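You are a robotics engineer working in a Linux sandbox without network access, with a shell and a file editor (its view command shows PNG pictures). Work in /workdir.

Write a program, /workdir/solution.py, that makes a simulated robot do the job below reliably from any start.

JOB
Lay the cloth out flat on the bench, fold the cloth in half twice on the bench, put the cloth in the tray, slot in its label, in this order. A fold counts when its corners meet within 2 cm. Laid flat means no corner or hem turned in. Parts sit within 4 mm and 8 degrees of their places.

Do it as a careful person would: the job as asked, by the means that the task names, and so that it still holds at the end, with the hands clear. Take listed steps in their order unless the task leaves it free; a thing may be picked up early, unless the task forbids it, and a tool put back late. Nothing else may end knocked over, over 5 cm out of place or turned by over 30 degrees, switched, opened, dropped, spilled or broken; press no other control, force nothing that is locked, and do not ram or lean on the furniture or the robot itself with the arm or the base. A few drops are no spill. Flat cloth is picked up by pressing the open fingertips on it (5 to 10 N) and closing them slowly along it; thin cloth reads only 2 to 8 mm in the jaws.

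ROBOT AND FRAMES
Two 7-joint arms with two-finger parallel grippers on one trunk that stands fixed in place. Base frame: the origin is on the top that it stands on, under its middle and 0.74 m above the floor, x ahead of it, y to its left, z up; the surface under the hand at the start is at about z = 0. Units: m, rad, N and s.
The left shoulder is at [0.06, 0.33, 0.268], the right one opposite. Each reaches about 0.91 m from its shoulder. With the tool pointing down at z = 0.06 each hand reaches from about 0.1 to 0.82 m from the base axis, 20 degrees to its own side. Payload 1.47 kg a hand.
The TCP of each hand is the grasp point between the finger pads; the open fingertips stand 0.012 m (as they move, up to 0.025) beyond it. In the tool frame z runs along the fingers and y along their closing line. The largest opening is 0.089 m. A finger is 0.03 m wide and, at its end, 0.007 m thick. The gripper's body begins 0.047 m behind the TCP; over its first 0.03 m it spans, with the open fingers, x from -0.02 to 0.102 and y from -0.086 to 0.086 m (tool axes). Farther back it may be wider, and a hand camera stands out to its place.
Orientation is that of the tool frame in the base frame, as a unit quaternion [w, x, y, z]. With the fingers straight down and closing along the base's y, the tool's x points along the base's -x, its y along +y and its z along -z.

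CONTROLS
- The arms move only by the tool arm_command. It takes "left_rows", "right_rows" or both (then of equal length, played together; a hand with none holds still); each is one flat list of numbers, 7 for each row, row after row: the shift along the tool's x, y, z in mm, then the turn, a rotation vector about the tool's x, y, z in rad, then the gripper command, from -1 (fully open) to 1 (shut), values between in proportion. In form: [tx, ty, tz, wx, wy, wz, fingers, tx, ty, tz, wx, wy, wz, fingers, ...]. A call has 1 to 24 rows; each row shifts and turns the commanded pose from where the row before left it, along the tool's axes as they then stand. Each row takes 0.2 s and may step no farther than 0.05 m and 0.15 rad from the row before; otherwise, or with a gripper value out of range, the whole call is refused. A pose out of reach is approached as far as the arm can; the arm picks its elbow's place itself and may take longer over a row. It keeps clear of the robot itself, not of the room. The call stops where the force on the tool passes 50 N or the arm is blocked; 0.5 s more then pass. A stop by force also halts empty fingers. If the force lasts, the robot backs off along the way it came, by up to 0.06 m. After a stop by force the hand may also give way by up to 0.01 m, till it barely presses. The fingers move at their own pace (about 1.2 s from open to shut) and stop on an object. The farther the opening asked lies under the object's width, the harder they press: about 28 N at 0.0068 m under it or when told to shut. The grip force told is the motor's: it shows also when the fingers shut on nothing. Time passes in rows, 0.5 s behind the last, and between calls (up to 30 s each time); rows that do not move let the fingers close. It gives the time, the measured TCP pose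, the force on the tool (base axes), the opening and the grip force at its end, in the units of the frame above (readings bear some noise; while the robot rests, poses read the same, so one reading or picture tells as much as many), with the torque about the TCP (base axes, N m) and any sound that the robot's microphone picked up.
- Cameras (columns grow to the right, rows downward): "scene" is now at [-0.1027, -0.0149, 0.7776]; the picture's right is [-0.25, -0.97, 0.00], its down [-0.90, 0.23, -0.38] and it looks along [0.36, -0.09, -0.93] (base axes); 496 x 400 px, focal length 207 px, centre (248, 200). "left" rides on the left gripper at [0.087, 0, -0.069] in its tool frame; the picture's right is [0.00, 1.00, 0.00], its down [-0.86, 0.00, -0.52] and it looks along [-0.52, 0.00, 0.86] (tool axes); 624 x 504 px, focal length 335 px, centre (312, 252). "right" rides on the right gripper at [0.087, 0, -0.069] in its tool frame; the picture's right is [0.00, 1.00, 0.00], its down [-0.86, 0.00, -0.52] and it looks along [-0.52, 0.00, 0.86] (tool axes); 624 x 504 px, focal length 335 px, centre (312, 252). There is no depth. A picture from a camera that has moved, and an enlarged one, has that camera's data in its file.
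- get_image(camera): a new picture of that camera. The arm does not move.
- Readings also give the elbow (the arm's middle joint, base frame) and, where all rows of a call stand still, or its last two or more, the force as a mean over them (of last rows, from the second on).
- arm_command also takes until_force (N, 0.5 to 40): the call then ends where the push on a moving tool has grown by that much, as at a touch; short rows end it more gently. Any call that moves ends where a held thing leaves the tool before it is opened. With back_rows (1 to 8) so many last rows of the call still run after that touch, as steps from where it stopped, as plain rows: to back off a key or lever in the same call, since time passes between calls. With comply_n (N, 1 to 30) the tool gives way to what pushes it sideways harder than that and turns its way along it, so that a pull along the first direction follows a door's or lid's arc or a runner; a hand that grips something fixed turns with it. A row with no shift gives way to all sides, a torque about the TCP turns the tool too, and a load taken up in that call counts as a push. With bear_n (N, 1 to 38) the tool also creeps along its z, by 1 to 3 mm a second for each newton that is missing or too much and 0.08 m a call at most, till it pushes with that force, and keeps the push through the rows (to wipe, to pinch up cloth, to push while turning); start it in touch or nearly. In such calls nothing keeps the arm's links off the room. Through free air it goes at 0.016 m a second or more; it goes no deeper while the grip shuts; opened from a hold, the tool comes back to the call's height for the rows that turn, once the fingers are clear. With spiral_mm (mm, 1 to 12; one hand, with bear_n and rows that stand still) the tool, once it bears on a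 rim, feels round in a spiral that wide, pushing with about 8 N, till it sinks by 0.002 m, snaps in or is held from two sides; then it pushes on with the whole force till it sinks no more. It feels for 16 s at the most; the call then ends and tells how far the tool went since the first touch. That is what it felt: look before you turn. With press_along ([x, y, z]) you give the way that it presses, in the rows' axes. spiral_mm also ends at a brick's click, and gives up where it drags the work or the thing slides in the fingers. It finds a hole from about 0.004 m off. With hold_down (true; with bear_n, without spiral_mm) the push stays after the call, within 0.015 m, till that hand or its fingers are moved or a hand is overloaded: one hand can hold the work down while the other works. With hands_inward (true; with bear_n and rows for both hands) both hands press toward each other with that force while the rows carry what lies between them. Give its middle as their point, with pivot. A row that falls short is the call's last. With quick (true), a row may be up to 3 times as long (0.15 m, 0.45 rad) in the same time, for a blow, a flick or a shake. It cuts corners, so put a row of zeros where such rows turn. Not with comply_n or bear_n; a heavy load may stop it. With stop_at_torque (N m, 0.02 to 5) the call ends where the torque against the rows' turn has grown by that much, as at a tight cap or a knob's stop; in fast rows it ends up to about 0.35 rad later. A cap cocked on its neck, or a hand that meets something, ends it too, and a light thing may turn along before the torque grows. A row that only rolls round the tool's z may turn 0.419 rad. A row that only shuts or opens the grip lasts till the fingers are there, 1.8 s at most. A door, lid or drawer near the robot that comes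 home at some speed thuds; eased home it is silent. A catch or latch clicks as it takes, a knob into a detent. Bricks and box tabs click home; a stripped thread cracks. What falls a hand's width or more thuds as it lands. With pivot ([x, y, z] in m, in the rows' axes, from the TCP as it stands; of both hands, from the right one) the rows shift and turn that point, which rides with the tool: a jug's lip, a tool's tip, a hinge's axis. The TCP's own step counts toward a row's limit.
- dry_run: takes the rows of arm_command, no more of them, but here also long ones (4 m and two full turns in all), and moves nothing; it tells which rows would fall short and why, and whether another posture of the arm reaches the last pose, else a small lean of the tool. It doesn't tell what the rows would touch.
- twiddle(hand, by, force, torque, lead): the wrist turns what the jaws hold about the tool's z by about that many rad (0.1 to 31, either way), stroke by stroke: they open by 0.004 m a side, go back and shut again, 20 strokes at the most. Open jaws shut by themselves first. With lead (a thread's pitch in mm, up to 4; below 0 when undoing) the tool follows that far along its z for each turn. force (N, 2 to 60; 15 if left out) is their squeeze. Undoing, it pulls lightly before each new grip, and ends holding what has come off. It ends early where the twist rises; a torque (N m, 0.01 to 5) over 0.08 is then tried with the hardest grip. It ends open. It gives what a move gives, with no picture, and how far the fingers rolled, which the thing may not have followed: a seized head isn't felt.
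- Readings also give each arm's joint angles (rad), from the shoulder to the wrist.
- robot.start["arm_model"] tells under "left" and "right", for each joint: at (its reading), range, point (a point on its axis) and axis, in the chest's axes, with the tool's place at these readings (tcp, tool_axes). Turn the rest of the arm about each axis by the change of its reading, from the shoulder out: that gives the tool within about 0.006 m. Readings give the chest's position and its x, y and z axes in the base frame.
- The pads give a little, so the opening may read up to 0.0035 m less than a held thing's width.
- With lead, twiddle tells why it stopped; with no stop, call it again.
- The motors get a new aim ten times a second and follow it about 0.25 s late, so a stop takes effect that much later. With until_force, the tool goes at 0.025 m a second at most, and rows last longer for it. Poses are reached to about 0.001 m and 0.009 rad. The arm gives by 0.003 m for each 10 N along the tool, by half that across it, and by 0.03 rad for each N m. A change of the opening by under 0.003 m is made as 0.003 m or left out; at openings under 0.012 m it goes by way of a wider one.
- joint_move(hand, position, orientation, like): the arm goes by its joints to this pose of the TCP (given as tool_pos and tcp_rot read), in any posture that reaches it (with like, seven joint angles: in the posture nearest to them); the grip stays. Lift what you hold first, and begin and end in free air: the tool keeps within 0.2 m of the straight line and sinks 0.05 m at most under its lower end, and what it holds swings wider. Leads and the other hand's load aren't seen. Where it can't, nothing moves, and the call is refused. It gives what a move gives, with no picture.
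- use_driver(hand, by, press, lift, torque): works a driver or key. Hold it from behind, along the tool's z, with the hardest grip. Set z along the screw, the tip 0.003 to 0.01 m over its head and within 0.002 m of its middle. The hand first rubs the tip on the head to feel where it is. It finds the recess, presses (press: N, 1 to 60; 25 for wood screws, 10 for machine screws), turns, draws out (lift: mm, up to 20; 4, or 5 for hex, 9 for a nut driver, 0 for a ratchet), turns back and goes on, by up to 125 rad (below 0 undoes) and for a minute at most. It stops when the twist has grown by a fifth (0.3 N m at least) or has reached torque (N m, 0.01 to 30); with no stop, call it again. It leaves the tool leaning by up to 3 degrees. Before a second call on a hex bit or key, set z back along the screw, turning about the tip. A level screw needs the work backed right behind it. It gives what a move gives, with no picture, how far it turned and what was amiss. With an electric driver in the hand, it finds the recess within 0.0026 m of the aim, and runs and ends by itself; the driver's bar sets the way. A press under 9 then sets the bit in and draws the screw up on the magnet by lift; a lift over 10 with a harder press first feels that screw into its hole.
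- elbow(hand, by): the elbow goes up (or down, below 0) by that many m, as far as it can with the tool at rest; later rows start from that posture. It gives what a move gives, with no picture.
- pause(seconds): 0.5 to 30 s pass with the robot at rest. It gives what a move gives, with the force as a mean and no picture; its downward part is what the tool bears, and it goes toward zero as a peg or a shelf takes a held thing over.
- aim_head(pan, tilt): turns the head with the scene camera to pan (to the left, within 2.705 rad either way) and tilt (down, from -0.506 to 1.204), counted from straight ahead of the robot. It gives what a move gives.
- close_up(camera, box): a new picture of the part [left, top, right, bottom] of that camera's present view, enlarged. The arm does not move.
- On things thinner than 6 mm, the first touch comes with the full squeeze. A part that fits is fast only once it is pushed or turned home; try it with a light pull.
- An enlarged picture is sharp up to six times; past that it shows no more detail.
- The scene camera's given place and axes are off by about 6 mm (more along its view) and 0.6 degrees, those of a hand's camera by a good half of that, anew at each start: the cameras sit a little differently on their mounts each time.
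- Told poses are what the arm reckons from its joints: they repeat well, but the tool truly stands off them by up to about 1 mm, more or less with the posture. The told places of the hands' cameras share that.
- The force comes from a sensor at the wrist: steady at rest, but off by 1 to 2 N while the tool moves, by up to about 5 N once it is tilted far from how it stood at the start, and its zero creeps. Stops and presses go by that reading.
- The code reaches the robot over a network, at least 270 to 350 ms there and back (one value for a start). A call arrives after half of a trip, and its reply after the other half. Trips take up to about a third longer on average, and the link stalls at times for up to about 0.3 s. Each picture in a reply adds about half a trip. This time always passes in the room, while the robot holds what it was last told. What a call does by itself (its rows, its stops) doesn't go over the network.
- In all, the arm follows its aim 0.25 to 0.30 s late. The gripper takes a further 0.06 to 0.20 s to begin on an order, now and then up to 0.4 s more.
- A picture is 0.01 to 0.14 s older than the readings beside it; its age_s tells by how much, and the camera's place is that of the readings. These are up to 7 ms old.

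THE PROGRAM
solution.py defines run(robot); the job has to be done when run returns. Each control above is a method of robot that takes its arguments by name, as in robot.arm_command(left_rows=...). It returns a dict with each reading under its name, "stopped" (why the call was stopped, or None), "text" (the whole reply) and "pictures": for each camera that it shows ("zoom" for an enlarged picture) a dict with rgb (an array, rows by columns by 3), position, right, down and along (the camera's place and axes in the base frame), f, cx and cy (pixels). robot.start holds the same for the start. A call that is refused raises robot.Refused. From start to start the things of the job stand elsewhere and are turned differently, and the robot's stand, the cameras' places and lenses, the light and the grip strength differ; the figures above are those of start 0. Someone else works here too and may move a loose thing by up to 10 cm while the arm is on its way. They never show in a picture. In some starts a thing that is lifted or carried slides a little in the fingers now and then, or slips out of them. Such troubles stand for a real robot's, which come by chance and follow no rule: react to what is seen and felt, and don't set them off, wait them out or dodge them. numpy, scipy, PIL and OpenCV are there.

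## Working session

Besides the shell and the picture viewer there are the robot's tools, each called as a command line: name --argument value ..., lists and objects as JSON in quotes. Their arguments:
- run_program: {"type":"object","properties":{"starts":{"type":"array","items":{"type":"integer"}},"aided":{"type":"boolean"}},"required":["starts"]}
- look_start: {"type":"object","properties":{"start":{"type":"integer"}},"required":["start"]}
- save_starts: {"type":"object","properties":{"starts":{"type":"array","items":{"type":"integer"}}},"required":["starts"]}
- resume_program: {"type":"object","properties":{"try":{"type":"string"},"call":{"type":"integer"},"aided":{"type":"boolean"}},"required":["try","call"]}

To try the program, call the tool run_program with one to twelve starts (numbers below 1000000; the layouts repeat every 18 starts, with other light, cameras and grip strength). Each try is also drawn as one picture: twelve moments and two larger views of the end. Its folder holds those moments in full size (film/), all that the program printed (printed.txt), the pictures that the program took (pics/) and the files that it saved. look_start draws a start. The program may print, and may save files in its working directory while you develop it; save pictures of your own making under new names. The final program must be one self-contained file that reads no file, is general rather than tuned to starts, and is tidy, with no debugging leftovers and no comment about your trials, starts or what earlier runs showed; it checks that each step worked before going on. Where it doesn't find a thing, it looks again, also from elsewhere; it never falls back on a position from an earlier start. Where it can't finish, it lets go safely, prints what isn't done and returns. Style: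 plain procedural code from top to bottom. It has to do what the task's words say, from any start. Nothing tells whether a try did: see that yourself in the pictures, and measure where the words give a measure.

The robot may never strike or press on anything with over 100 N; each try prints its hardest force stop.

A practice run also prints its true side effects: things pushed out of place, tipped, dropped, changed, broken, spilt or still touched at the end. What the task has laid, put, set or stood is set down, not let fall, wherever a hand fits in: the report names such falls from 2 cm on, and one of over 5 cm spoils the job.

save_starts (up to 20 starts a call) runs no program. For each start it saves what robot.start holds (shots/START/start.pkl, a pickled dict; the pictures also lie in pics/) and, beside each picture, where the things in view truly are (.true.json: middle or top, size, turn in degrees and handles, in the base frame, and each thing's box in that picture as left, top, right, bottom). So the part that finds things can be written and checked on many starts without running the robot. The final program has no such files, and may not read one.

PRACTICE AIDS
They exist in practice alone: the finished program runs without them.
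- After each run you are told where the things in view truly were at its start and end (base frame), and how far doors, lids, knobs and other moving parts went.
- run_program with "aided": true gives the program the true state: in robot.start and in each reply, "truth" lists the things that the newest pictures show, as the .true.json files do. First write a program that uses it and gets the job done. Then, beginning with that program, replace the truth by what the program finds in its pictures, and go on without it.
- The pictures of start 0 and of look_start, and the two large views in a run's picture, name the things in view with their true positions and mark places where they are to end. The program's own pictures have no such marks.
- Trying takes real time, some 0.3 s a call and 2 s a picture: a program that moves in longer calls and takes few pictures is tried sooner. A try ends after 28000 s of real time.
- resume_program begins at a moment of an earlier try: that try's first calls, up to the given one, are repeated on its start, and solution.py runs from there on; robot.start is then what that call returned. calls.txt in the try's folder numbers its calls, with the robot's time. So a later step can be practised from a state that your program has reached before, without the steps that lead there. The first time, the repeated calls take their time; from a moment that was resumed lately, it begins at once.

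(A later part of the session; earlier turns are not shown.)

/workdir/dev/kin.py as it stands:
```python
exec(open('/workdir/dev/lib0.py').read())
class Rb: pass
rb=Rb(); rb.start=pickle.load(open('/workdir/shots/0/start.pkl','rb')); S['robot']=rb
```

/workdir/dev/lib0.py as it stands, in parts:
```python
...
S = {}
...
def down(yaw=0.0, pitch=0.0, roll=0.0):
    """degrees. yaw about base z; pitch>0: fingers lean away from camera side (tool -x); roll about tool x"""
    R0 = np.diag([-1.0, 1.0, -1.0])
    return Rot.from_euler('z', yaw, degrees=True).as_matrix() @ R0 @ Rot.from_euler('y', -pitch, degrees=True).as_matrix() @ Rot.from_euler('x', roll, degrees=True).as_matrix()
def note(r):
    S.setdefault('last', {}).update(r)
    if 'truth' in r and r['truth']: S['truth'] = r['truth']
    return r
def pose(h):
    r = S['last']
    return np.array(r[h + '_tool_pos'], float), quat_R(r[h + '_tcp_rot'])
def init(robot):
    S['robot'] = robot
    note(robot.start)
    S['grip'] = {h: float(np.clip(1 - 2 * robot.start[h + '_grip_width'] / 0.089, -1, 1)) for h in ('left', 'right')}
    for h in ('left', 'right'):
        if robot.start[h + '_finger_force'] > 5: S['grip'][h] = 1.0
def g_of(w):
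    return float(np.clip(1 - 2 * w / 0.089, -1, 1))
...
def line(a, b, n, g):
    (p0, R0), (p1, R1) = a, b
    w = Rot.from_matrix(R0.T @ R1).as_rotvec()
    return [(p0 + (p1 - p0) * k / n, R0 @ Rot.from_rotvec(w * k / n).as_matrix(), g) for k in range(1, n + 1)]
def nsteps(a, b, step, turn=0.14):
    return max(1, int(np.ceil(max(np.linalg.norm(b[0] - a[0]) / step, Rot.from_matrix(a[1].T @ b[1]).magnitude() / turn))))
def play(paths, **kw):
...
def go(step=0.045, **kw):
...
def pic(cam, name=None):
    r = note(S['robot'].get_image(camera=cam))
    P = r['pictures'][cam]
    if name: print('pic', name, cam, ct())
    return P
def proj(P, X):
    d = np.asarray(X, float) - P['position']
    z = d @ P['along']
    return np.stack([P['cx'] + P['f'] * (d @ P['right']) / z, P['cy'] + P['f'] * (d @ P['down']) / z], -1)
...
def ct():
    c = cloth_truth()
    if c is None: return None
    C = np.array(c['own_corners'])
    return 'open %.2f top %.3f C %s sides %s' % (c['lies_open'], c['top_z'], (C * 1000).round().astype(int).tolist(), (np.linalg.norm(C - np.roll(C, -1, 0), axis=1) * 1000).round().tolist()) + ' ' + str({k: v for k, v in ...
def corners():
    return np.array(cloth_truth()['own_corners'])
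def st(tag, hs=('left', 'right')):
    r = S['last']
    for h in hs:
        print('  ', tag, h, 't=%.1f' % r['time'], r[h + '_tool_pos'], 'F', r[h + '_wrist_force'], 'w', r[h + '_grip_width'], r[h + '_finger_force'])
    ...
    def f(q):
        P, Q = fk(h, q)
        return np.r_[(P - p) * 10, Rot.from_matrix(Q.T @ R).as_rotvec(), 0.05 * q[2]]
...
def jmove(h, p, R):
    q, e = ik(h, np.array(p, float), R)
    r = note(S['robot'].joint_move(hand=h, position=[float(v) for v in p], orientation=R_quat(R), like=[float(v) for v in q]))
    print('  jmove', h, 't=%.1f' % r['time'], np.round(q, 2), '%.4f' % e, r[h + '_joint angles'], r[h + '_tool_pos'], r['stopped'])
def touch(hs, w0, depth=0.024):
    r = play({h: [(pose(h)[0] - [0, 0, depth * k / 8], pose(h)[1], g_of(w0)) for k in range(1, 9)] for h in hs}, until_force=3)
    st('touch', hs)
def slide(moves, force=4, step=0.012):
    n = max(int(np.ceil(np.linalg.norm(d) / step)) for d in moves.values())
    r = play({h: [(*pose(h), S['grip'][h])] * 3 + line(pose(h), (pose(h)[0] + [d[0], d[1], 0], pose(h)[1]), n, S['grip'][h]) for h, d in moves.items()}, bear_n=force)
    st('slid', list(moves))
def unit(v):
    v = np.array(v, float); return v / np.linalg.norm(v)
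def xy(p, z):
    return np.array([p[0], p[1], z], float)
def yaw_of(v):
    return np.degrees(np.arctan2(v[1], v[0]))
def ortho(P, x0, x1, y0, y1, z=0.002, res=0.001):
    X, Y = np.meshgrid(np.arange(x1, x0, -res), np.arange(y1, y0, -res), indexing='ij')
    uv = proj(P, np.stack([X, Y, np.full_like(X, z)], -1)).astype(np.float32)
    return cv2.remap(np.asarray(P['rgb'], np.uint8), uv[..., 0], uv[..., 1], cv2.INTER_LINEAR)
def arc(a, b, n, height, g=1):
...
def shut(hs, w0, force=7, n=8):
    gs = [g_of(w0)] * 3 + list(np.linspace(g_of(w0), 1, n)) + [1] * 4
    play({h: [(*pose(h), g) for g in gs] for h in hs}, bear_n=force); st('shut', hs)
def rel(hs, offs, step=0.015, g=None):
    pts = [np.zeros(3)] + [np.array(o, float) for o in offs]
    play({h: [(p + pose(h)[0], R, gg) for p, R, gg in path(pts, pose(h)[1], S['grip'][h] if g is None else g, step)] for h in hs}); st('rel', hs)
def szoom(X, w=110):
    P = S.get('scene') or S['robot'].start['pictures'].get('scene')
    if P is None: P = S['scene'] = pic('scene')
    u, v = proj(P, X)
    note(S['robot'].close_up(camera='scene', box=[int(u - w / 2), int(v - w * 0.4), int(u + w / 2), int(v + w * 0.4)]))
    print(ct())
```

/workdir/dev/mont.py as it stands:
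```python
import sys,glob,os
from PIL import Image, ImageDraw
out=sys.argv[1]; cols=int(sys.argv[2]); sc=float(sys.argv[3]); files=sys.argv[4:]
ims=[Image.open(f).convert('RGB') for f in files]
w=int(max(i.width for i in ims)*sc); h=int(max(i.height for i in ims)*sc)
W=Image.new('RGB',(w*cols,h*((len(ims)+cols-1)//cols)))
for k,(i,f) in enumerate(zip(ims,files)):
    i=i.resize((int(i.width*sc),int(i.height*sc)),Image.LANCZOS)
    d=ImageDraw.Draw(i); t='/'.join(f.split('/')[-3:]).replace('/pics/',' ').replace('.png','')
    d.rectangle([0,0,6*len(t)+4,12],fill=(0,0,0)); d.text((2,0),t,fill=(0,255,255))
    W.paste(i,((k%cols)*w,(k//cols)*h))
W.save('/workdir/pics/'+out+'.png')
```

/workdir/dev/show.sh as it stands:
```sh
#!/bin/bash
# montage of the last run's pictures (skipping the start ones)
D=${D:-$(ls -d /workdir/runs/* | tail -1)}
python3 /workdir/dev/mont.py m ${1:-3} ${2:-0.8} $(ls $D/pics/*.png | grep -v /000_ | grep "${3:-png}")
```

resume_program --try "008_start0" --call 10 --aided true

```text
start 0: the program ran to its end; ended at 69 s after 19 calls; force stops 0; side effects: none; picture: runs/011_start0/film.png
truly, at the start (base frame, m): cloth middle [0.198, -0.669, 0.006], its own corners [[0.308, -0.799, 0.003], [0.356, -0.597, 0.005], [0.068, -0.557, 0.001], [0.05, -0.694, 0.001]], 60% lying open; bench top [0.225, -0.22, 0.0], turned 90.0 degrees; tray top [0.38, 0.01, 0.014], turned 90.0 degrees; label card middle [0.55, -0.03, 0.035], turned 90.0 degrees; tray middle [0.38, 0.01, 0.037], turned 90.0 degrees; fabric project board middle [0.42, 0.01, 0.012], turned 90.0 degrees
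truly, at the end (base frame, m): cloth middle [0.449, -0.344, 0.003], its own corners [[0.381, -0.489, 0.001], [0.433, -0.213, 0.002], [0.384, -0.193, 0.001], [0.376, -0.471, 0.001]], 48% lying open; bench top [0.225, -0.22, 0.0], turned 90.0 degrees; tray top [0.38, 0.01, 0.014], turned 90.0 degrees; label card middle [0.55, -0.03, 0.035], turned 90.0 degrees; tray middle [0.38, 0.01, 0.037], turned 90.0 degrees; fabric project board middle [0.42, 0.01, 0.012], turned 90.0 degrees
  go left t=30.8 [ 0.3822 -0.2185  0.12  ] err mm [-0.5 -0.6  0.4] rot 0.006 F [-0.4, -0.2, 0.1] w 0.0304 0.1
  go right t=30.8 [ 0.3733 -0.457   0.12  ] err mm [ 0.5  0.  -0.2] rot 0.003 F [0.2, 0.0, 0.3] w 0.0297 0.1
  go left t=32.3 [ 0.3822 -0.2185  0.035 ] err mm [ 0.8  0.8 -0.6] rot 0.003 F [-0.4, 0.3, -0.4] w 0.03 0.0
  go right t=32.3 [ 0.3733 -0.457   0.035 ] err mm [-0.5  0.7  0.3] rot 0.003 F [0.0, 0.0, 0.3] w 0.0297 0.0
stopped: stopped in row 5 (left hand): the force on the tool changed by as much
   touch left t=34.1 [0.383, -0.2188, 0.0262] F [-0.1, 0.0, 0.8] w 0.0304 0.5
stopped: stopped in row 5 (right hand): the force on the tool changed by as muc
   touch right t=36.0 [0.3726, -0.4564, 0.0258] F [-0.2, 0.1, 1.1] w 0.0297 0.1
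   shut left t=50.7 [0.3843, -0.2206, 0.0258] F [-0.2, -0.5, 7.3] w 0.002 28.0
   shut right t=50.7 [0.3742, -0.4572, 0.0256] F [-0.7, 0.4, 7.0] w 0.002 28.1
pic a left open 0.87 top 0.013 C [[500, -490, 3], [519, -207, 5], [250, -185, 1], [249, -469, 1]] sides [284.0, 270.0, 284.0, 252.0] {}
   rel left t=54.8 [0.3534, -0.2191, 0.1811] F [-0.3, 0.2, -0.1] w 0.002 27.7
   rel right t=54.8 [0.3437, -0.4562, 0.1839] F [0.3, -0.1, -0.2] w 0.002 27.6
pic a left open 0.11 top 0.170 C [[356, -482, 30], [379, -210, 23], [345, -182, 47], [340, -464, 30]] sides [273.0, 50.0, 283.0, 24.0] {}
   rel left t=59.8 [0.5133, -0.2247, 0.0313] F [-0.4, -0.2, 0.6] w 0.002 28.3
   rel right t=59.8 [0.5041, -0.463, 0.0333] F [0.2, 0.2, 0.3] w 0.002 28.0
pic a left open 0.47 top 0.020 C [[381, -489, 1], [434, -213, 2], [383, -193, 1], [376, -471, 1]] sides [281.0, 55.0, 278.0, 19.0] {}
   rel left t=64.7 [0.5135, -0.2247, 0.0913] F [-0.5, 0.1, 0.0] w 0.03 0.0
   rel right t=64.7 [0.5042, -0.4625, 0.0935] F [0.0, -0.2, 0.1] w 0.03 0.0
pic a left open 0.48 top 0.022 C [[381, -489, 1], [433, -213, 2], [384, -193, 1], [376, -471, 1]] sides [281.0, 53.0, 278.0, 19.0] {}
  go left t=68.1 [0.4 0.  0.2] err mm [-0.5  1.1 -1.2] rot 0.003 F [-0.3, -0.1, 0.2] w 0.03 0.1
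  go right t=68.1 [ 0.42 -0.42  0.3 ] err mm [ 0.1 -0.3  0.3] rot 0.008 F [0.0, 0.1, 0.0] w 0.0884 0.1
pic e right open 0.48 top 0.022 C [[381, -489, 1], [433, -213, 2], [384, -193, 1], [376, -471, 1]] sides [281.0, 53.0, 278.0, 19.0] {}
94.45512771606445
```

```bash
cd /workdir/dev; ./show.sh 5 0.55 
```

```text
(no output)
```

View /workdir/pics/m.png

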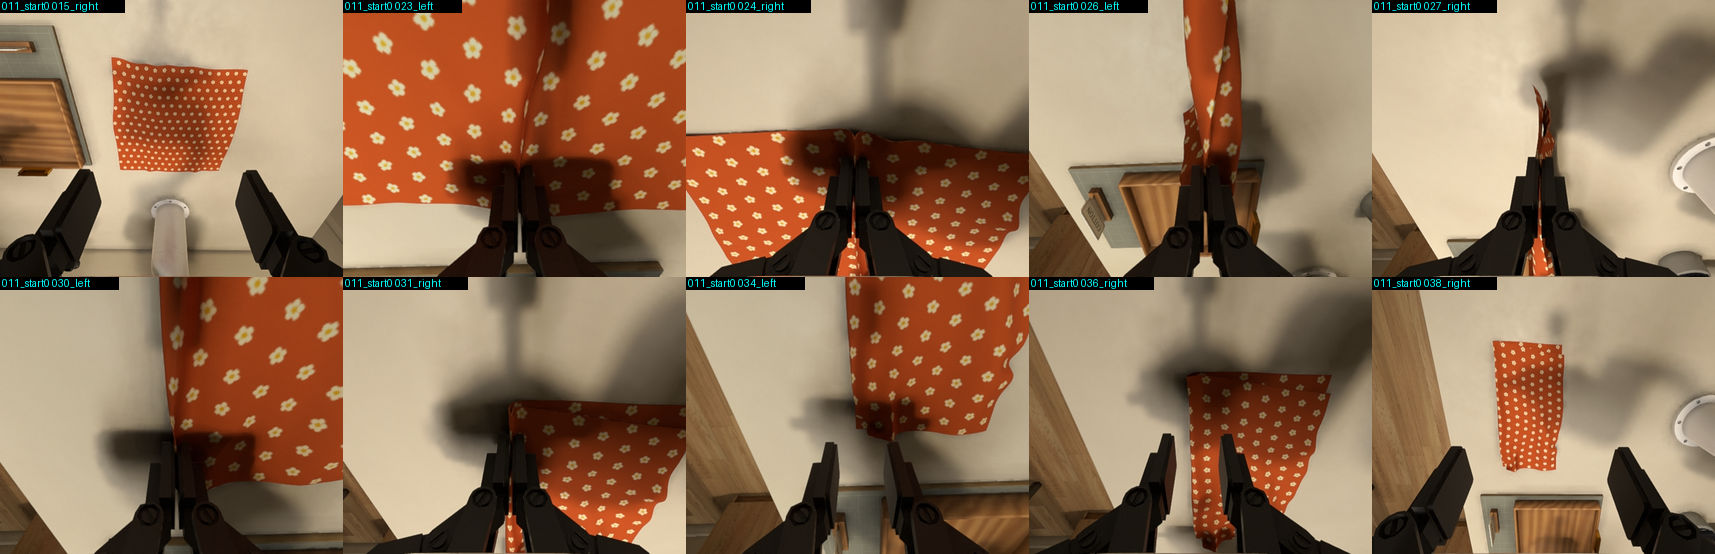

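```bash
cd /workdir/dev; cat > util.py <<'EOF'
exec(open('/workdir/dev/kin.py').read())
np.set_printoptions(precision=3,suppress=True,linewidth=200)
def load(f):
    P=json.load(open(f.replace('.png','.json')))
    for k in ('position','right','down','along'): P[k]=np.array(P[k],float)
    P['rgb']=np.array(Image.open(f).convert('RGB'))
    return P
EOF
python3 - <<'EOF'
exec(open('/workdir/dev/util.py').read())
A=ortho(load('/workdir/runs/011_start0/pics/015_right.png'),0.2,0.58,-0.53,-0.15,res=0.0005)
B=ortho(load('/workdir/runs/011_start0/pics/038_right.png'),0.2,0.58,-0.53,-0.15,res=0.0005)
Image.fromarray(np.hstack([A,B])).save('/workdir/pics/m.png')
EOF
```

```text
(no output)
```

View /workdir/pics/m.png

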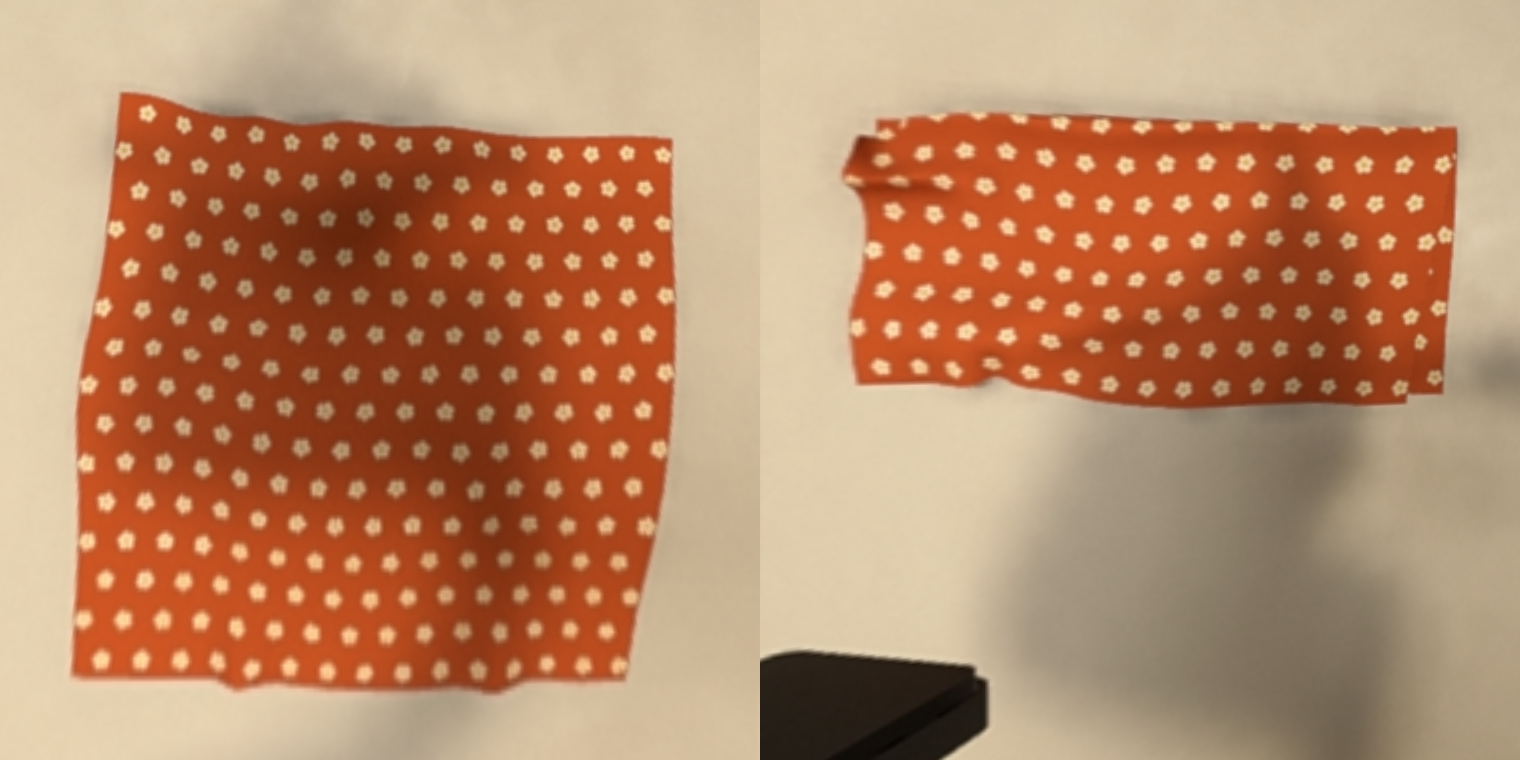

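```bash
cd /workdir/dev; cat > e9.py <<'EOF'
def run(robot):
    init(robot)
    t0=time.time()
    C=corners()[:,:2]
    m=(C[1]+C[2])/2; e=unit(C[1]-C[2]); n=np.array([e[1],-e[0]])
    p=m+n*0.025
    jmove('left',[0.40,0.0,0.25],down(180))
    jmove('right',xy(p,0.12),down(150))
    go(right=(xy(p,0.04), down(150), 1))
    touch(['right'],0)
    slide({'right':np.array([0.44,-0.56])-p},step=0.02)
    slide({'right':np.array([0.46,-0.45])-pose('right')[0][:2]},step=0.02)
    slide({'right':np.array([0.365,-0.2])-pose('right')[0][:2]},step=0.02)
    go(right=(xy(pose('right')[0],0.10),None,-1))
    go(right=([0.50,-0.33,0.33], down(180)))
    pic('right','e')
    print(time.time()-t0)
    C=corners()[:,:2]
    w0=0.03
    D={'left':0.011,'right':0.02}
    def inset(k,j,o,a,b):
        return C[k]+a*unit(C[j]-C[k])+b*unit(C[o]-C[k])
    A={'left':inset(1,2,0,D['left']-0.015,0.022),'right':inset(0,3,1,D['right']-0.015,0.022)}
    B={'left':inset(2,1,3,-0.012,0.022),'right':inset(3,0,2,-0.012,0.022)}
    R={h:down(90+yaw_of(C[1]-C[0])) for h in A}
    go(right=(xy(A['right'],0.12),R['right'],g_of(w0)))
    go(left=(xy(A['left'],0.12),R['left'],g_of(w0)))
    go(**{h:(xy(A[h],0.035),R[h],g_of(w0)) for h in A})
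    for h in A: touch([h],w0)
    def z2():
        for h in A: note(robot.close_up(camera=h,box=[172,190,452,416]))
        print(ct())
    z2()
    hs=list(A)
    shut(hs,w0)
    z2()
    R={h:down(90+yaw_of(C[2]-C[3])) for h in A}
    P={h:arc(pose(h),(xy(B[h],0.034),R[h]),24,0.09) for h in A}
    play({h:P[h][:12] for h in A}); st('mid')
    z2()
    play({h:P[h][12:] for h in A}); st('end')
    z2()
    play({h:[(*pose(h),g_of(0.03))]*3 for h in A})
    z2()
    go(**{h:(xy(B[h],0.09),R[h]) for h in A},step=0.02)
    z2()
    print(time.time()-t0)
EOF
cat lib0.py e9.py > ../solution.py
```

```text
(no output)
```

run_program --starts '[0]' --aided true

```text
start 0: the program ran to its end; ended at 63 s after 32 calls; force stops 0; side effects: none; picture: runs/012_start0/film.png
truly, at the start (base frame, m): cloth middle [0.198, -0.669, 0.006], its own corners [[0.308, -0.799, 0.003], [0.356, -0.597, 0.005], [0.068, -0.557, 0.001], [0.05, -0.694, 0.001]], 60% lying open; bench top [0.225, -0.22, 0.0], turned 90.0 degrees; tray top [0.38, 0.01, 0.014], turned 90.0 degrees; label card middle [0.55, -0.03, 0.035], turned 90.0 degrees; tray middle [0.38, 0.01, 0.037], turned 90.0 degrees; fabric project board middle [0.42, 0.01, 0.012], turned 90.0 degrees
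truly, at the end (base frame, m): cloth middle [0.274, -0.326, 0.003], its own corners [[0.295, -0.459, 0.003], [0.283, -0.19, 0.003], [0.219, -0.181, 0.001], [0.233, -0.462, 0.001]], 40% lying open; bench top [0.225, -0.22, 0.0], turned 90.0 degrees; tray top [0.38, 0.01, 0.014], turned 90.0 degrees; label card middle [0.55, -0.03, 0.035], turned 90.0 degrees; tray middle [0.38, 0.01, 0.037], turned 90.0 degrees; fabric project board middle [0.42, 0.01, 0.012], turned 90.0 degrees
p 0.008 C [[509, -470, 3], [516, -191, 5], [219, -181, 1], [233, -462, 1]] sides [279.0, 297.0, 281.0, 276.0] {}
43.054667234420776
  go right t=30.4 [ 0.5046 -0.4479  0.12  ] err mm [ 0.8 -0.6  0.5] rot 0.003 F [-0.1, -0.1, 0.4] w 0.0297 0.1
  go left t=32.8 [ 0.5194 -0.2131  0.12  ] err mm [-0.5  0.9 -1.1] rot 0.007 F [-0.2, 0.0, -0.3] w 0.03 0.0
  go left t=34.3 [ 0.5194 -0.2131  0.035 ] err mm [ 1.3 -1.   1.5] rot 0.005 F [0.0, -0.2, -0.3] w 0.03 0.1
  go right t=34.3 [ 0.5046 -0.4479  0.035 ] err mm [-0.2  0.2 -0.2] rot 0.005 F [0.1, 0.1, 0.3] w 0.0297 0.1
stopped: stopped in row 5 (left hand): the force on the tool changed by as much
   touch left t=36.2 [0.52, -0.2146, 0.0264] F [0.2, -0.4, 0.5] w 0.03 0.1
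stopped: stopped in row 5 (right hand): the force on the tool changed by as muc
   touch right t=38.1 [0.5044, -0.4478, 0.0262] F [0.1, 0.1, 0.8] w 0.0297 0.0
open 0.95 top 0.008 C [[509, -470, 0], [517, -190, 0], [219, -181, 1], [233, -462, 1]] sides [280.0, 298.0, 281.0, 276.0] {}
   shut left t=48.1 [0.5208, -0.2166, 0.0259] F [-1.0, -1.0, 7.0] w 0.0023 4.3
   shut right t=48.1 [0.5063, -0.4474, 0.0256] F [0.2, 1.0, 7.2] w 0.002 27.5
open 0.93 top 0.012 C [[511, -457, 0], [517, -207, 0], [220, -181, 1], [233, -462, 1]] sides [250.0, 298.0, 281.0, 278.0] {}
   mid left t=52.4 [0.3634, -0.2083, 0.1133] F [-0.1, -3.0, -0.2] w 0.0026 4.5
   mid right t=52.4 [0.3608, -0.4424, 0.1165] F [0.0, 2.9, -0.1] w 0.002 27.7
open 0.52 top 0.102 C [[368, -446, 79], [359, -205, 76], [219, -181, 1], [233, -462, 1]] sides [241.0, 161.0, 281.0, 157.0] {}
stopped: stopped in row 8 (right hand): the arm was blocked (forearm on somethi
   end left t=56.9 [0.2646, -0.2066, 0.0933] F [-0.5, -2.2, -0.3] w 0.0026 4.4
   end right t=56.9 [0.2733, -0.4394, 0.0927] F [-0.1, 2.3, 0.0] w 0.002 27.7
open 0.39 top 0.079 C [[280, -442, 55], [262, -202, 57], [219, -181, 1], [233, -462, 1]] sides [241.0, 74.0, 281.0, 74.0] {}
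open 0.40 top 0.019 C [[295, -459, 3], [283, -190, 3], [219, -181, 1], [233, -462, 1]] sides [269.0, 65.0, 281.0, 62.0] {}
stopped: stopped in row 2 (right hand): the arm was blocked (forearm on somethi
  go left t=62.1 [ 0.2081 -0.2026  0.09  ] err mm [56.  -2.7  5.1] rot 0.010 F [-1.0, -0.7, -0.7] w 0.0297 0.0
  go right t=62.1 [ 0.2199 -0.4397  0.09  ] err mm [51.1  2.1  2.3] rot 0.012 F [0.1, -0.1, -0.1] w 0.03 0.0
open 0.40 top 0.019 C [[295, -459, 3], [283, -190, 3], [219, -181, 1], [233, -462, 1]] sides [269.0, 65.0, 281.0, 62.0] {}
122.73568344116211
```

```bash
cd /workdir/dev; ./show.sh 4 0.65 zoom; sed -n 10,20p $(ls -d ../runs/* | tail -1)/printed.txt
```

```text
  go right t=27.8 [ 0.5  -0.33  0.33] err mm [-0.1 -0.5 -0.7] rot 0.006 F [0.0, -0.1, 0.2] w 0.0884 0.1
pic e right open 0.95 top 0.008 C [[509, -470, 3], [516, -191, 5], [219, -181, 1], [233, -462, 1]] sides [279.0, 297.0, 281.0, 276.0] {}
43.054667234420776
  go right t=30.4 [ 0.5046 -0.4479  0.12  ] err mm [ 0.8 -0.6  0.5] rot 0.003 F [-0.1, -0.1, 0.4] w 0.0297 0.1
  go left t=32.8 [ 0.5194 -0.2131  0.12  ] err mm [-0.5  0.9 -1.1] rot 0.007 F [-0.2, 0.0, -0.3] w 0.03 0.0
  go left t=34.3 [ 0.5194 -0.2131  0.035 ] err mm [ 1.3 -1.   1.5] rot 0.005 F [0.0, -0.2, -0.3] w 0.03 0.1
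  go right t=34.3 [ 0.5046 -0.4479  0.035 ] err mm [-0.2  0.2 -0.2] rot 0.005 F [0.1, 0.1, 0.3] w 0.0297 0.1
stopped: stopped in row 5 (left hand): the force on the tool changed by as much
   touch left t=36.2 [0.52, -0.2146, 0.0264] F [0.2, -0.4, 0.5] w 0.03 0.1
stopped: stopped in row 5 (right hand): the force on the tool changed by as muc
   touch right t=38.1 [0.5044, -0.4478, 0.0262] F [0.1, 0.1, 0.8] w 0.0297 0.0
```

View /workdir/pics/m.png

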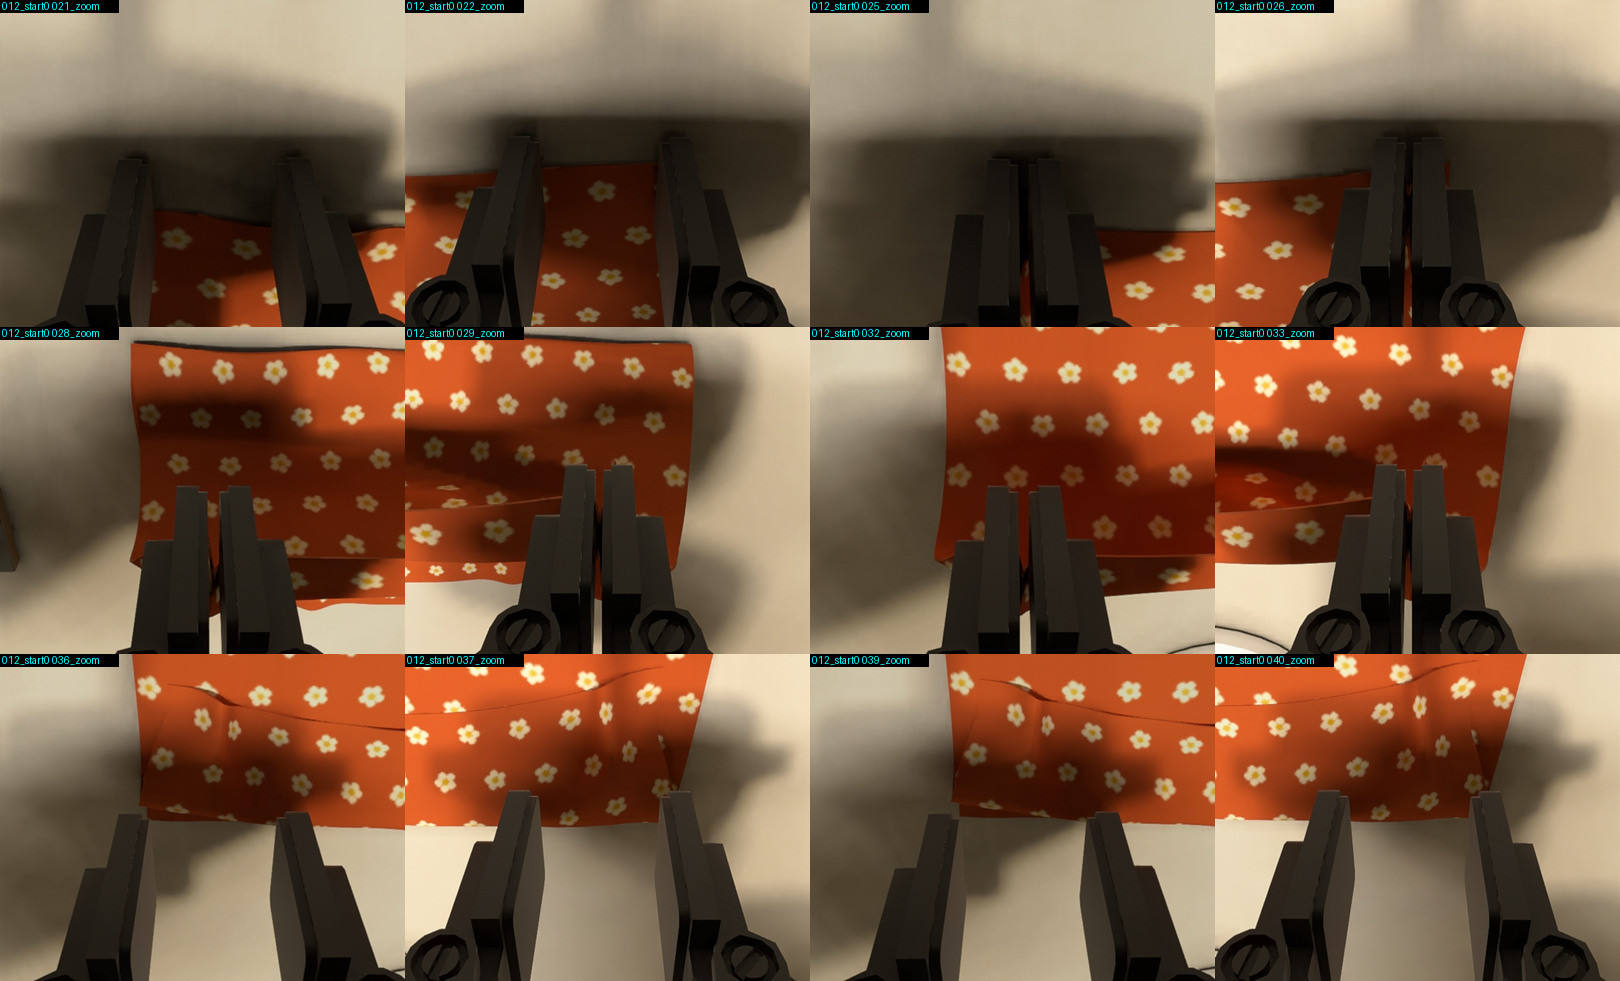

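```bash
cd /workdir/dev; head -12 ../runs/012_start0/calls.txt | tail -4; cat >> lib0.py <<'EOF'
def carry(hs, keys, half, step=0.02, yaw0=0.0, tilt=None):
    """keys: (x, y, z, yaw deg) of the middle between the hands"""
    def at(k, h):
        a = np.radians(k[3]); v = np.array([-np.sin(a), np.cos(a), 0])
        return np.array(k[:3], float) + v * half * (1 if h == 'left' else -1), down(k[3] + (yaw0[h] if isinstance(yaw0, dict) else yaw0), 0 if tilt is None else tilt[h])
    P = {h: [] for h in hs}; cur = {h: pose(h) for h in hs}
    for k in keys:
        n = max(nsteps(cur[h], at(k, h), step) for h in hs)
        for h in hs:
            P[h] += line(cur[h], at(k, h), n, S['grip'][h]); cur[h] = at(k, h)
    play(P); st('carry', hs)
EOF
cat > e10.py <<'EOF'
def run(robot):
    init(robot)
    t0=time.time()
    C=corners()[:,:2]
    w0=0.03
    def inset(k,j,o,a,b):
        return C[k]+a*unit(C[j]-C[k])+b*unit(C[o]-C[k])
    A={'left':inset(1,2,0,0.022,0.018),'right':inset(0,3,1,0.022,0.018)}
    R={h:down(yaw_of(C[1]-C[0])) for h in A}
    hs=list(A)
    go(**{h:(xy(A[h],0.12),R[h],g_of(w0)) for h in A})
    go(**{h:(xy(A[h],0.035),R[h],g_of(w0)) for h in A})
    for h in A: touch([h],w0)
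    shut(hs,w0)
    half=np.linalg.norm(A['left']-A['right'])/2-0.001
    m=(A['left']+A['right'])/2
    a=18; u=np.array([np.cos(np.radians(a)),np.sin(np.radians(a))]); o=np.array([0.46,-0.305])
    carry(hs,[(*m,0.06,yaw_of(C[1]-C[0])-90),(*o,0.31,a)],half,0.025,90)
    pic('left','a'); szoom([0.45,-0.32,0.1],150)
    carry(hs,[(*(o-u*0.02),0.28,a),(*(o-u*0.17),0.15,a)],half,0.015,90)
    pic('left','a'); pic('right'); szoom([0.45,-0.32,0.1],150)
    C=corners()[:,:2]
    b=(C[2]+C[3])/2; a=yaw_of(C[2]-C[3])-90; u=np.array([np.cos(np.radians(a)),np.sin(np.radians(a))])
    carry(hs,[(*(b-u*0.09),0.11,a),(*(b-u*0.04),0.07,a),(*(b-u*0.015),0.045,a),(*(b-u*0.015),0.033,a)],half,0.012,90)
    pic('left','a'); pic('right')
    play({h:[(*pose(h),g_of(0.03))]*3 for h in A})
    rel(hs,[[0,0,0.06]])
    pic('left','a'); pic('right')
    go(left=([0.4,0.0,0.2],None),right=([0.42,-0.42,0.30],down(90,-10),-1))
    pic('right','e')
    print(time.time()-t0)
EOF
cat lib0.py e10.py > ../solution.py
```

```text
9 27.8 s arm_command
10 28.1 s get_image
11 30.4 s arm_command
12 32.8 s arm_command
```

resume_program --try "012_start0" --call 10 --aided true

```text
start 0: the program ran to its end; ended at 71 s after 22 calls; force stops 0; side effects: none; picture: runs/013_start0/film.png
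truly, at the start (base frame, m): cloth middle [0.198, -0.669, 0.006], its own corners [[0.308, -0.799, 0.003], [0.356, -0.597, 0.005], [0.068, -0.557, 0.001], [0.05, -0.694, 0.001]], 60% lying open; bench top [0.225, -0.22, 0.0], turned 90.0 degrees; tray top [0.38, 0.01, 0.014], turned 90.0 degrees; label card middle [0.55, -0.03, 0.035], turned 90.0 degrees; tray middle [0.38, 0.01, 0.037], turned 90.0 degrees; fabric project board middle [0.42, 0.01, 0.012], turned 90.0 degrees
truly, at the end (base frame, m): cloth middle [0.391, -0.318, 0.003], its own corners [[0.474, -0.441, 0.003], [0.419, -0.161, 0.002], [0.421, -0.16, 0.001], [0.48, -0.438, 0.001]], 48% lying open; bench top [0.225, -0.22, 0.0], turned 90.0 degrees; tray top [0.38, 0.01, 0.014], turned 90.0 degrees; label card middle [0.55, -0.03, 0.035], turned 90.0 degrees; tray middle [0.38, 0.01, 0.037], turned 90.0 degrees; fabric project board middle [0.42, 0.01, 0.012], turned 90.0 degrees
.1, 0.2] w 0.0297 0.0
  go left t=33.2 [ 0.4936 -0.2083  0.035 ] err mm [0.4 0.4 0.5] rot 0.002 F [0.2, -0.1, -0.1] w 0.03 0.1
  go right t=33.2 [ 0.4875 -0.4514  0.035 ] err mm [-0.5 -0.2  0. ] rot 0.004 F [0.2, 0.1, 0.2] w 0.0297 0.1
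stopped: stopped in row 5 (left hand): the force on the tool changed by as much
   touch left t=35.1 [0.4937, -0.2088, 0.0266] F [0.1, 0.1, 0.8] w 0.03 0.0
stopped: stopped in row 5 (right hand): the force on the tool changed by as muc
   touch right t=36.9 [0.4868, -0.4516, 0.0263] F [0.0, 0.1, 1.2] w 0.0297 0.0
   shut left t=47.2 [0.4944, -0.2106, 0.0261] F [-1.1, -0.1, 7.1] w 0.0023 6.5
   shut right t=47.2 [0.4892, -0.4524, 0.0256] F [-0.6, 0.2, 7.0] w 0.002 27.4
   carry left t=50.8 [0.4242, -0.19, 0.3054] F [-0.1, -0.5, 0.6] w 0.0023 6.8
   carry right t=50.8 [0.4955, -0.4192, 0.3062] F [-0.1, 0.1, 0.0] w 0.002 27.6
pic a left open 0.13 top 0.292 C [[503, -437, 270], [421, -171, 268], [401, -171, 16], [495, -425, 29]] sides [278.0, 253.0, 271.0, 241.0] {}
open 0.13 top 0.292 C [[503, -437, 269], [421, -170, 268], [399, -174, 16], [495, -426, 29]] sides [279.0, 253.0, 270.0, 240.0] {}
   carry left t=56.5 [0.2613, -0.2418, 0.149] F [-0.2, -0.5, 0.1] w 0.0023 6.7
   carry right t=56.5 [0.3361, -0.4734, 0.1501] F [0.0, 0.0, 0.3] w 0.002 28.0
pic a left open 0.58 top 0.136 C [[344, -491, 113], [259, -222, 112], [410, -164, 2], [483, -439, 1]] sides [282.0, 196.0, 285.0, 186.0] {}
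open 0.58 top 0.136 C [[344, -491, 113], [259, -222, 112], [410, -164, 2], [483, -439, 1]] sides [282.0, 196.0, 285.0, 186.0] {}
   carry left t=62.5 [0.4011, -0.1871, 0.0336] F [-0.5, 0.2, 0.4] w 0.0023 6.7
   carry right t=62.5 [0.4645, -0.4219, 0.035] F [0.3, -0.5, 4.1] w 0.002 28.2
pic a left open 0.47 top 0.020 C [[465, -441, 1], [405, -166, 2], [421, -160, 1], [479, -438, 1]] sides [281.0, 17.0, 284.0, 14.0] {}
   rel left t=67.7 [0.4012, -0.1876, 0.0933] F [-0.3, -0.1, -0.1] w 0.0304 0.1
   rel right t=67.7 [0.4625, -0.4213, 0.0932] F [-0.1, -0.1, 0.0] w 0.03 0.1
pic a left open 0.48 top 0.025 C [[474, -441, 3], [419, -161, 2], [421, -160, 1], [480, -438, 1]] sides [285.0, 2.0, 284.0, 7.0] {}
  go left t=70.5 [0.4 0.  0.2] err mm [-0.1  0.4 -1.2] rot 0.007 F [-0.2, -0.2, 0.0] w 0.0304 0.0
  go right t=70.5 [ 0.42 -0.42  0.3 ] err mm [ 0.  -0.5 -0.1] rot 0.010 F [0.0, -0.1, 0.2] w 0.0884 0.2
pic e right open 0.48 top 0.025 C [[474, -441, 3], [419, -161, 2], [421, -160, 1], [480, -438, 1]] sides [285.0, 2.0, 284.0, 7.0] {}
69.46297669410706
```

```bash
cd /workdir/dev; ./show.sh 4 0.65
```

```text
(no output)
```

View /workdir/pics/m.png

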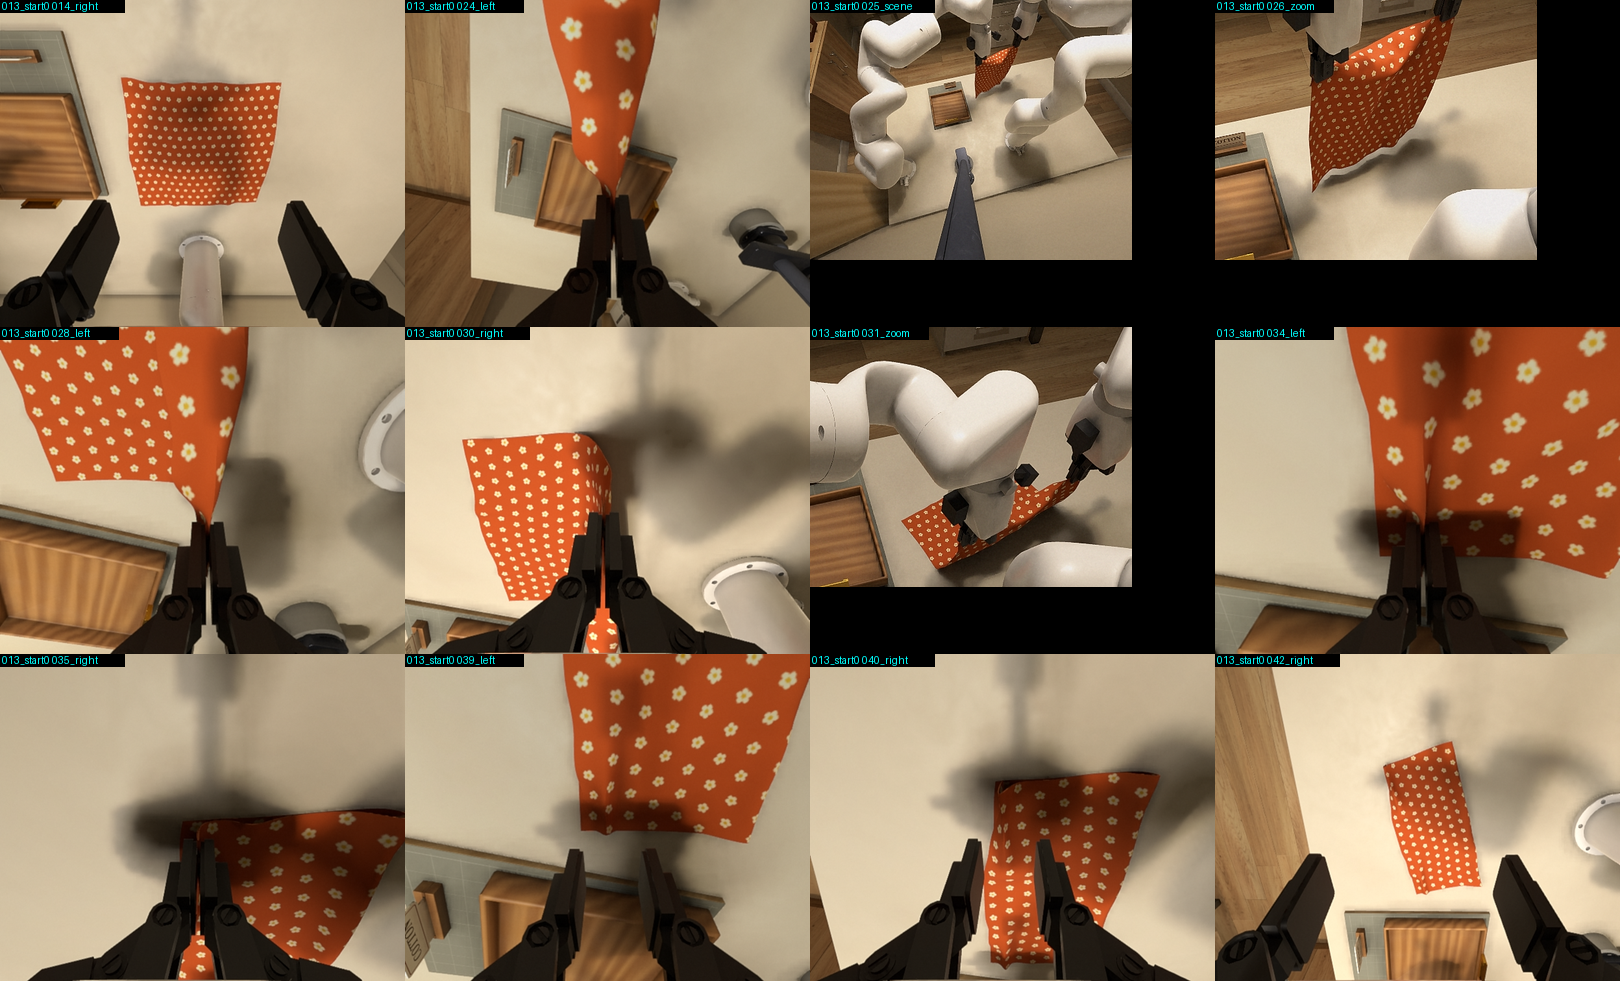

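```bash
cd /workdir/dev; tail -3 ../runs/013_start0/calls.txt; cat > e11.py <<'EOF'
def run(robot):
    init(robot)
    t0=time.time()
    C=corners()[:,:2]
    w0=0.04
    L,Rr=(C[1]+C[2])/2,(C[0]+C[3])/2
    e=unit(L-Rr); u=np.array([e[1],-e[0]])
    p=L-u*0.065-e*0.03
    R=down(yaw_of(e)+90)
    hs=['right']
    go(left=([0.5,0.0,0.12],down(-90+360,25),-1))
    go(right=(xy(p,0.10),R,g_of(w0)))
    go(right=(xy(p,0.04),R,g_of(w0)))
    touch(hs,w0)
    shut(hs,w0)
    pic('right','a'); pic('left')
    go(right=(xy(p,0.08),None),step=0.015)
    pic('right','a'); pic('left')
    o=np.array([0.47,-0.30])
    go(right=(xy(o,0.32),down(180)),step=0.025)
    pic('left','a'); szoom([0.45,-0.32,0.1],150)
    rel(hs,[[0,-0.02,-0.03],[0,-0.18,-0.17]])
    pic('left','a'); pic('right')
    C=corners()[:,:2]
    b=(C[0]+C[3])/2-[0.0,0]
    top=corners()[[1,2],:2].mean(0)-pose('right')[0][:2]
    b[0]-=top[0]
    for dy,z in ((-0.09,0.11),(-0.04,0.07),(-0.018,0.048),(-0.018,0.037)):
        go(right=([b[0],b[1]+dy,z],None),step=0.012)
    pic('left','a'); pic('right')
    play({h:[(*pose(h),g_of(0.04))]*3 for h in hs})
    rel(hs,[[0,0,0.06]])
    pic('left','a'); pic('right')
    go(right=([0.52,-0.38,0.22],down(180),-1))
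    pic('right','e')
    print(time.time()-t0)
EOF
cat lib0.py e11.py > ../solution.py
```

```text
30 68.5 s get_image
31 70.5 s arm_command
32 70.9 s get_image
```

```bash
cd /workdir/dev; sed -i 's/down(-90+360,25)/down(260,20)/; s/go(left=(\[0.5,0.0,0.12\]/go(left=([0.5,0.02,0.14]/' e11.py; cat lib0.py e11.py > ../solution.py
```

```text
(no output)
```

resume_program --try "013_start0" --call 32 --aided true

```text
start 0: the program ran to its end; ended at 122 s after 29 calls; force stops 0; side effects: none; picture: runs/014_start0/film.png
truly, at the start (base frame, m): cloth middle [0.198, -0.669, 0.006], its own corners [[0.308, -0.799, 0.003], [0.356, -0.597, 0.005], [0.068, -0.557, 0.001], [0.05, -0.694, 0.001]], 60% lying open; bench top [0.225, -0.22, 0.0], turned 90.0 degrees; tray top [0.38, 0.01, 0.014], turned 90.0 degrees; label card middle [0.55, -0.03, 0.035], turned 90.0 degrees; tray middle [0.38, 0.01, 0.037], turned 90.0 degrees; fabric project board middle [0.42, 0.01, 0.012], turned 90.0 degrees
truly, at the end (base frame, m): cloth middle [0.448, -0.386, 0.01], its own corners [[0.548, -0.335, 0.001], [0.548, -0.328, 0.001], [0.434, -0.366, 0.01], [0.426, -0.317, 0.001]], 28% lying open; bench top [0.225, -0.22, 0.0], turned 90.0 degrees; tray top [0.38, 0.01, 0.014], turned 90.0 degrees; label card middle [0.55, -0.03, 0.035], turned 90.0 degrees; fabric project board middle [0.42, 0.01, 0.012], turned 90.0 degrees; tray middle [0.38, 0.01, 0.037], turned 90.0 degrees
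0.2] w 0.0888 0.1
  go right t=79.4 [ 0.3623 -0.2029  0.1   ] err mm [-0.5 -0.8 -0.7] rot 0.006 F [-0.2, -0.2, 0.2] w 0.0403 0.0
  go right t=80.7 [ 0.3623 -0.2029  0.04  ] err mm [ 0.7 -0.4  0.7] rot 0.002 F [-0.1, -0.1, 0.5] w 0.0403 0.0
stopped: stopped in row 7 (right hand): the force on the tool changed by as muc
   touch right t=82.9 [0.3633, -0.203, 0.0257] F [0.1, -0.1, 1.2] w 0.0403 0.2
   shut right t=93.2 [0.3645, -0.2021, 0.0266] F [-0.6, 0.3, 7.0] w 0.0043 3.8
pic a right open 0.44 top 0.030 C [[471, -436, 4], [417, -173, 1], [404, -165, 5], [476, -433, 1]] sides [269.0, 16.0, 278.0, 7.0] {}
  go right t=95.8 [ 0.3623 -0.2029  0.08  ] err mm [-1.1 -0.3 -3.6] rot 0.007 F [0.0, -0.2, -0.1] w 0.002 27.5
pic a right open 0.47 top 0.064 C [[496, -418, 1], [395, -164, 36], [418, -151, 3], [473, -427, 1]] sides [276.0, 42.0, 281.0, 25.0] {}
  go right t=100.1 [ 0.47 -0.3   0.32] err mm [0.4 0.1 0.4] rot 0.002 F [0.1, -0.3, -0.2] w 0.002 28.1
pic a left open 0.13 top 0.308 C [[532, -322, 40], [521, -274, 279], [407, -287, 124], [436, -324, 1]] sides [244.0, 193.0, 132.0, 104.0] {}
open 0.13 top 0.308 C [[534, -312, 40], [520, -272, 280], [411, -286, 123], [435, -324, 1]] sides [244.0, 192.0, 130.0, 107.0] {}
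   rel right t=106.1 [0.4695, -0.4795, 0.149] F [-0.3, 0.1, -0.3] w 0.002 28.3
pic a left open 0.32 top 0.137 C [[548, -335, 2], [515, -445, 113], [434, -366, 12], [428, -318, 1]] sides [160.0, 152.0, 50.0, 121.0] {}
  go right t=109.5 [ 0.484  -0.4165  0.11  ] err mm [0.3 1.  0. ] rot 0.002 F [0.1, -0.1, 0.1] w 0.002 28.1
  go right t=111.6 [ 0.484  -0.3665  0.07  ] err mm [ 0.4  0.  -0.3] rot 0.000 F [-0.1, -0.2, 0.3] w 0.002 27.5
  go right t=113.1 [ 0.484  -0.3445  0.048 ] err mm [ 0.2 -0.4 -0.1] rot 0.000 F [-0.1, 0.2, -0.1] w 0.002 27.8
  go right t=114.2 [ 0.484  -0.3445  0.037 ] err mm [-0.9 -0.3  0.5] rot 0.000 F [-0.3, -0.2, 0.2] w 0.002 27.7
pic a left open 0.28 top 0.049 C [[548, -334, 1], [526, -321, 1], [434, -366, 9], [427, -318, 1]] sides [26.0, 103.0, 49.0, 122.0] {}
   rel right t=118.8 [0.4836, -0.3445, 0.0975] F [0.1, -0.4, -0.2] w 0.0399 0.2
pic a left open 0.28 top 0.049 C [[548, -335, 1], [548, -328, 1], [434, -366, 10], [426, -317, 1]] sides [7.0, 121.0, 50.0, 123.0] {}
  go right t=121.3 [ 0.52 -0.38  0.22] err mm [ 0.1 -0.2 -1.2] rot 0.006 F [0.0, 0.0, -0.2] w 0.0888 0.0
pic e right open 0.28 top 0.049 C [[548, -335, 1], [548, -328, 1], [434, -366, 10], [426, -317, 1]] sides [7.0, 121.0, 50.0, 123.0] {}
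94.30954194068909
```

```bash
cd /workdir/dev; ./show.sh 5 0.55
```

```text
(no output)
```

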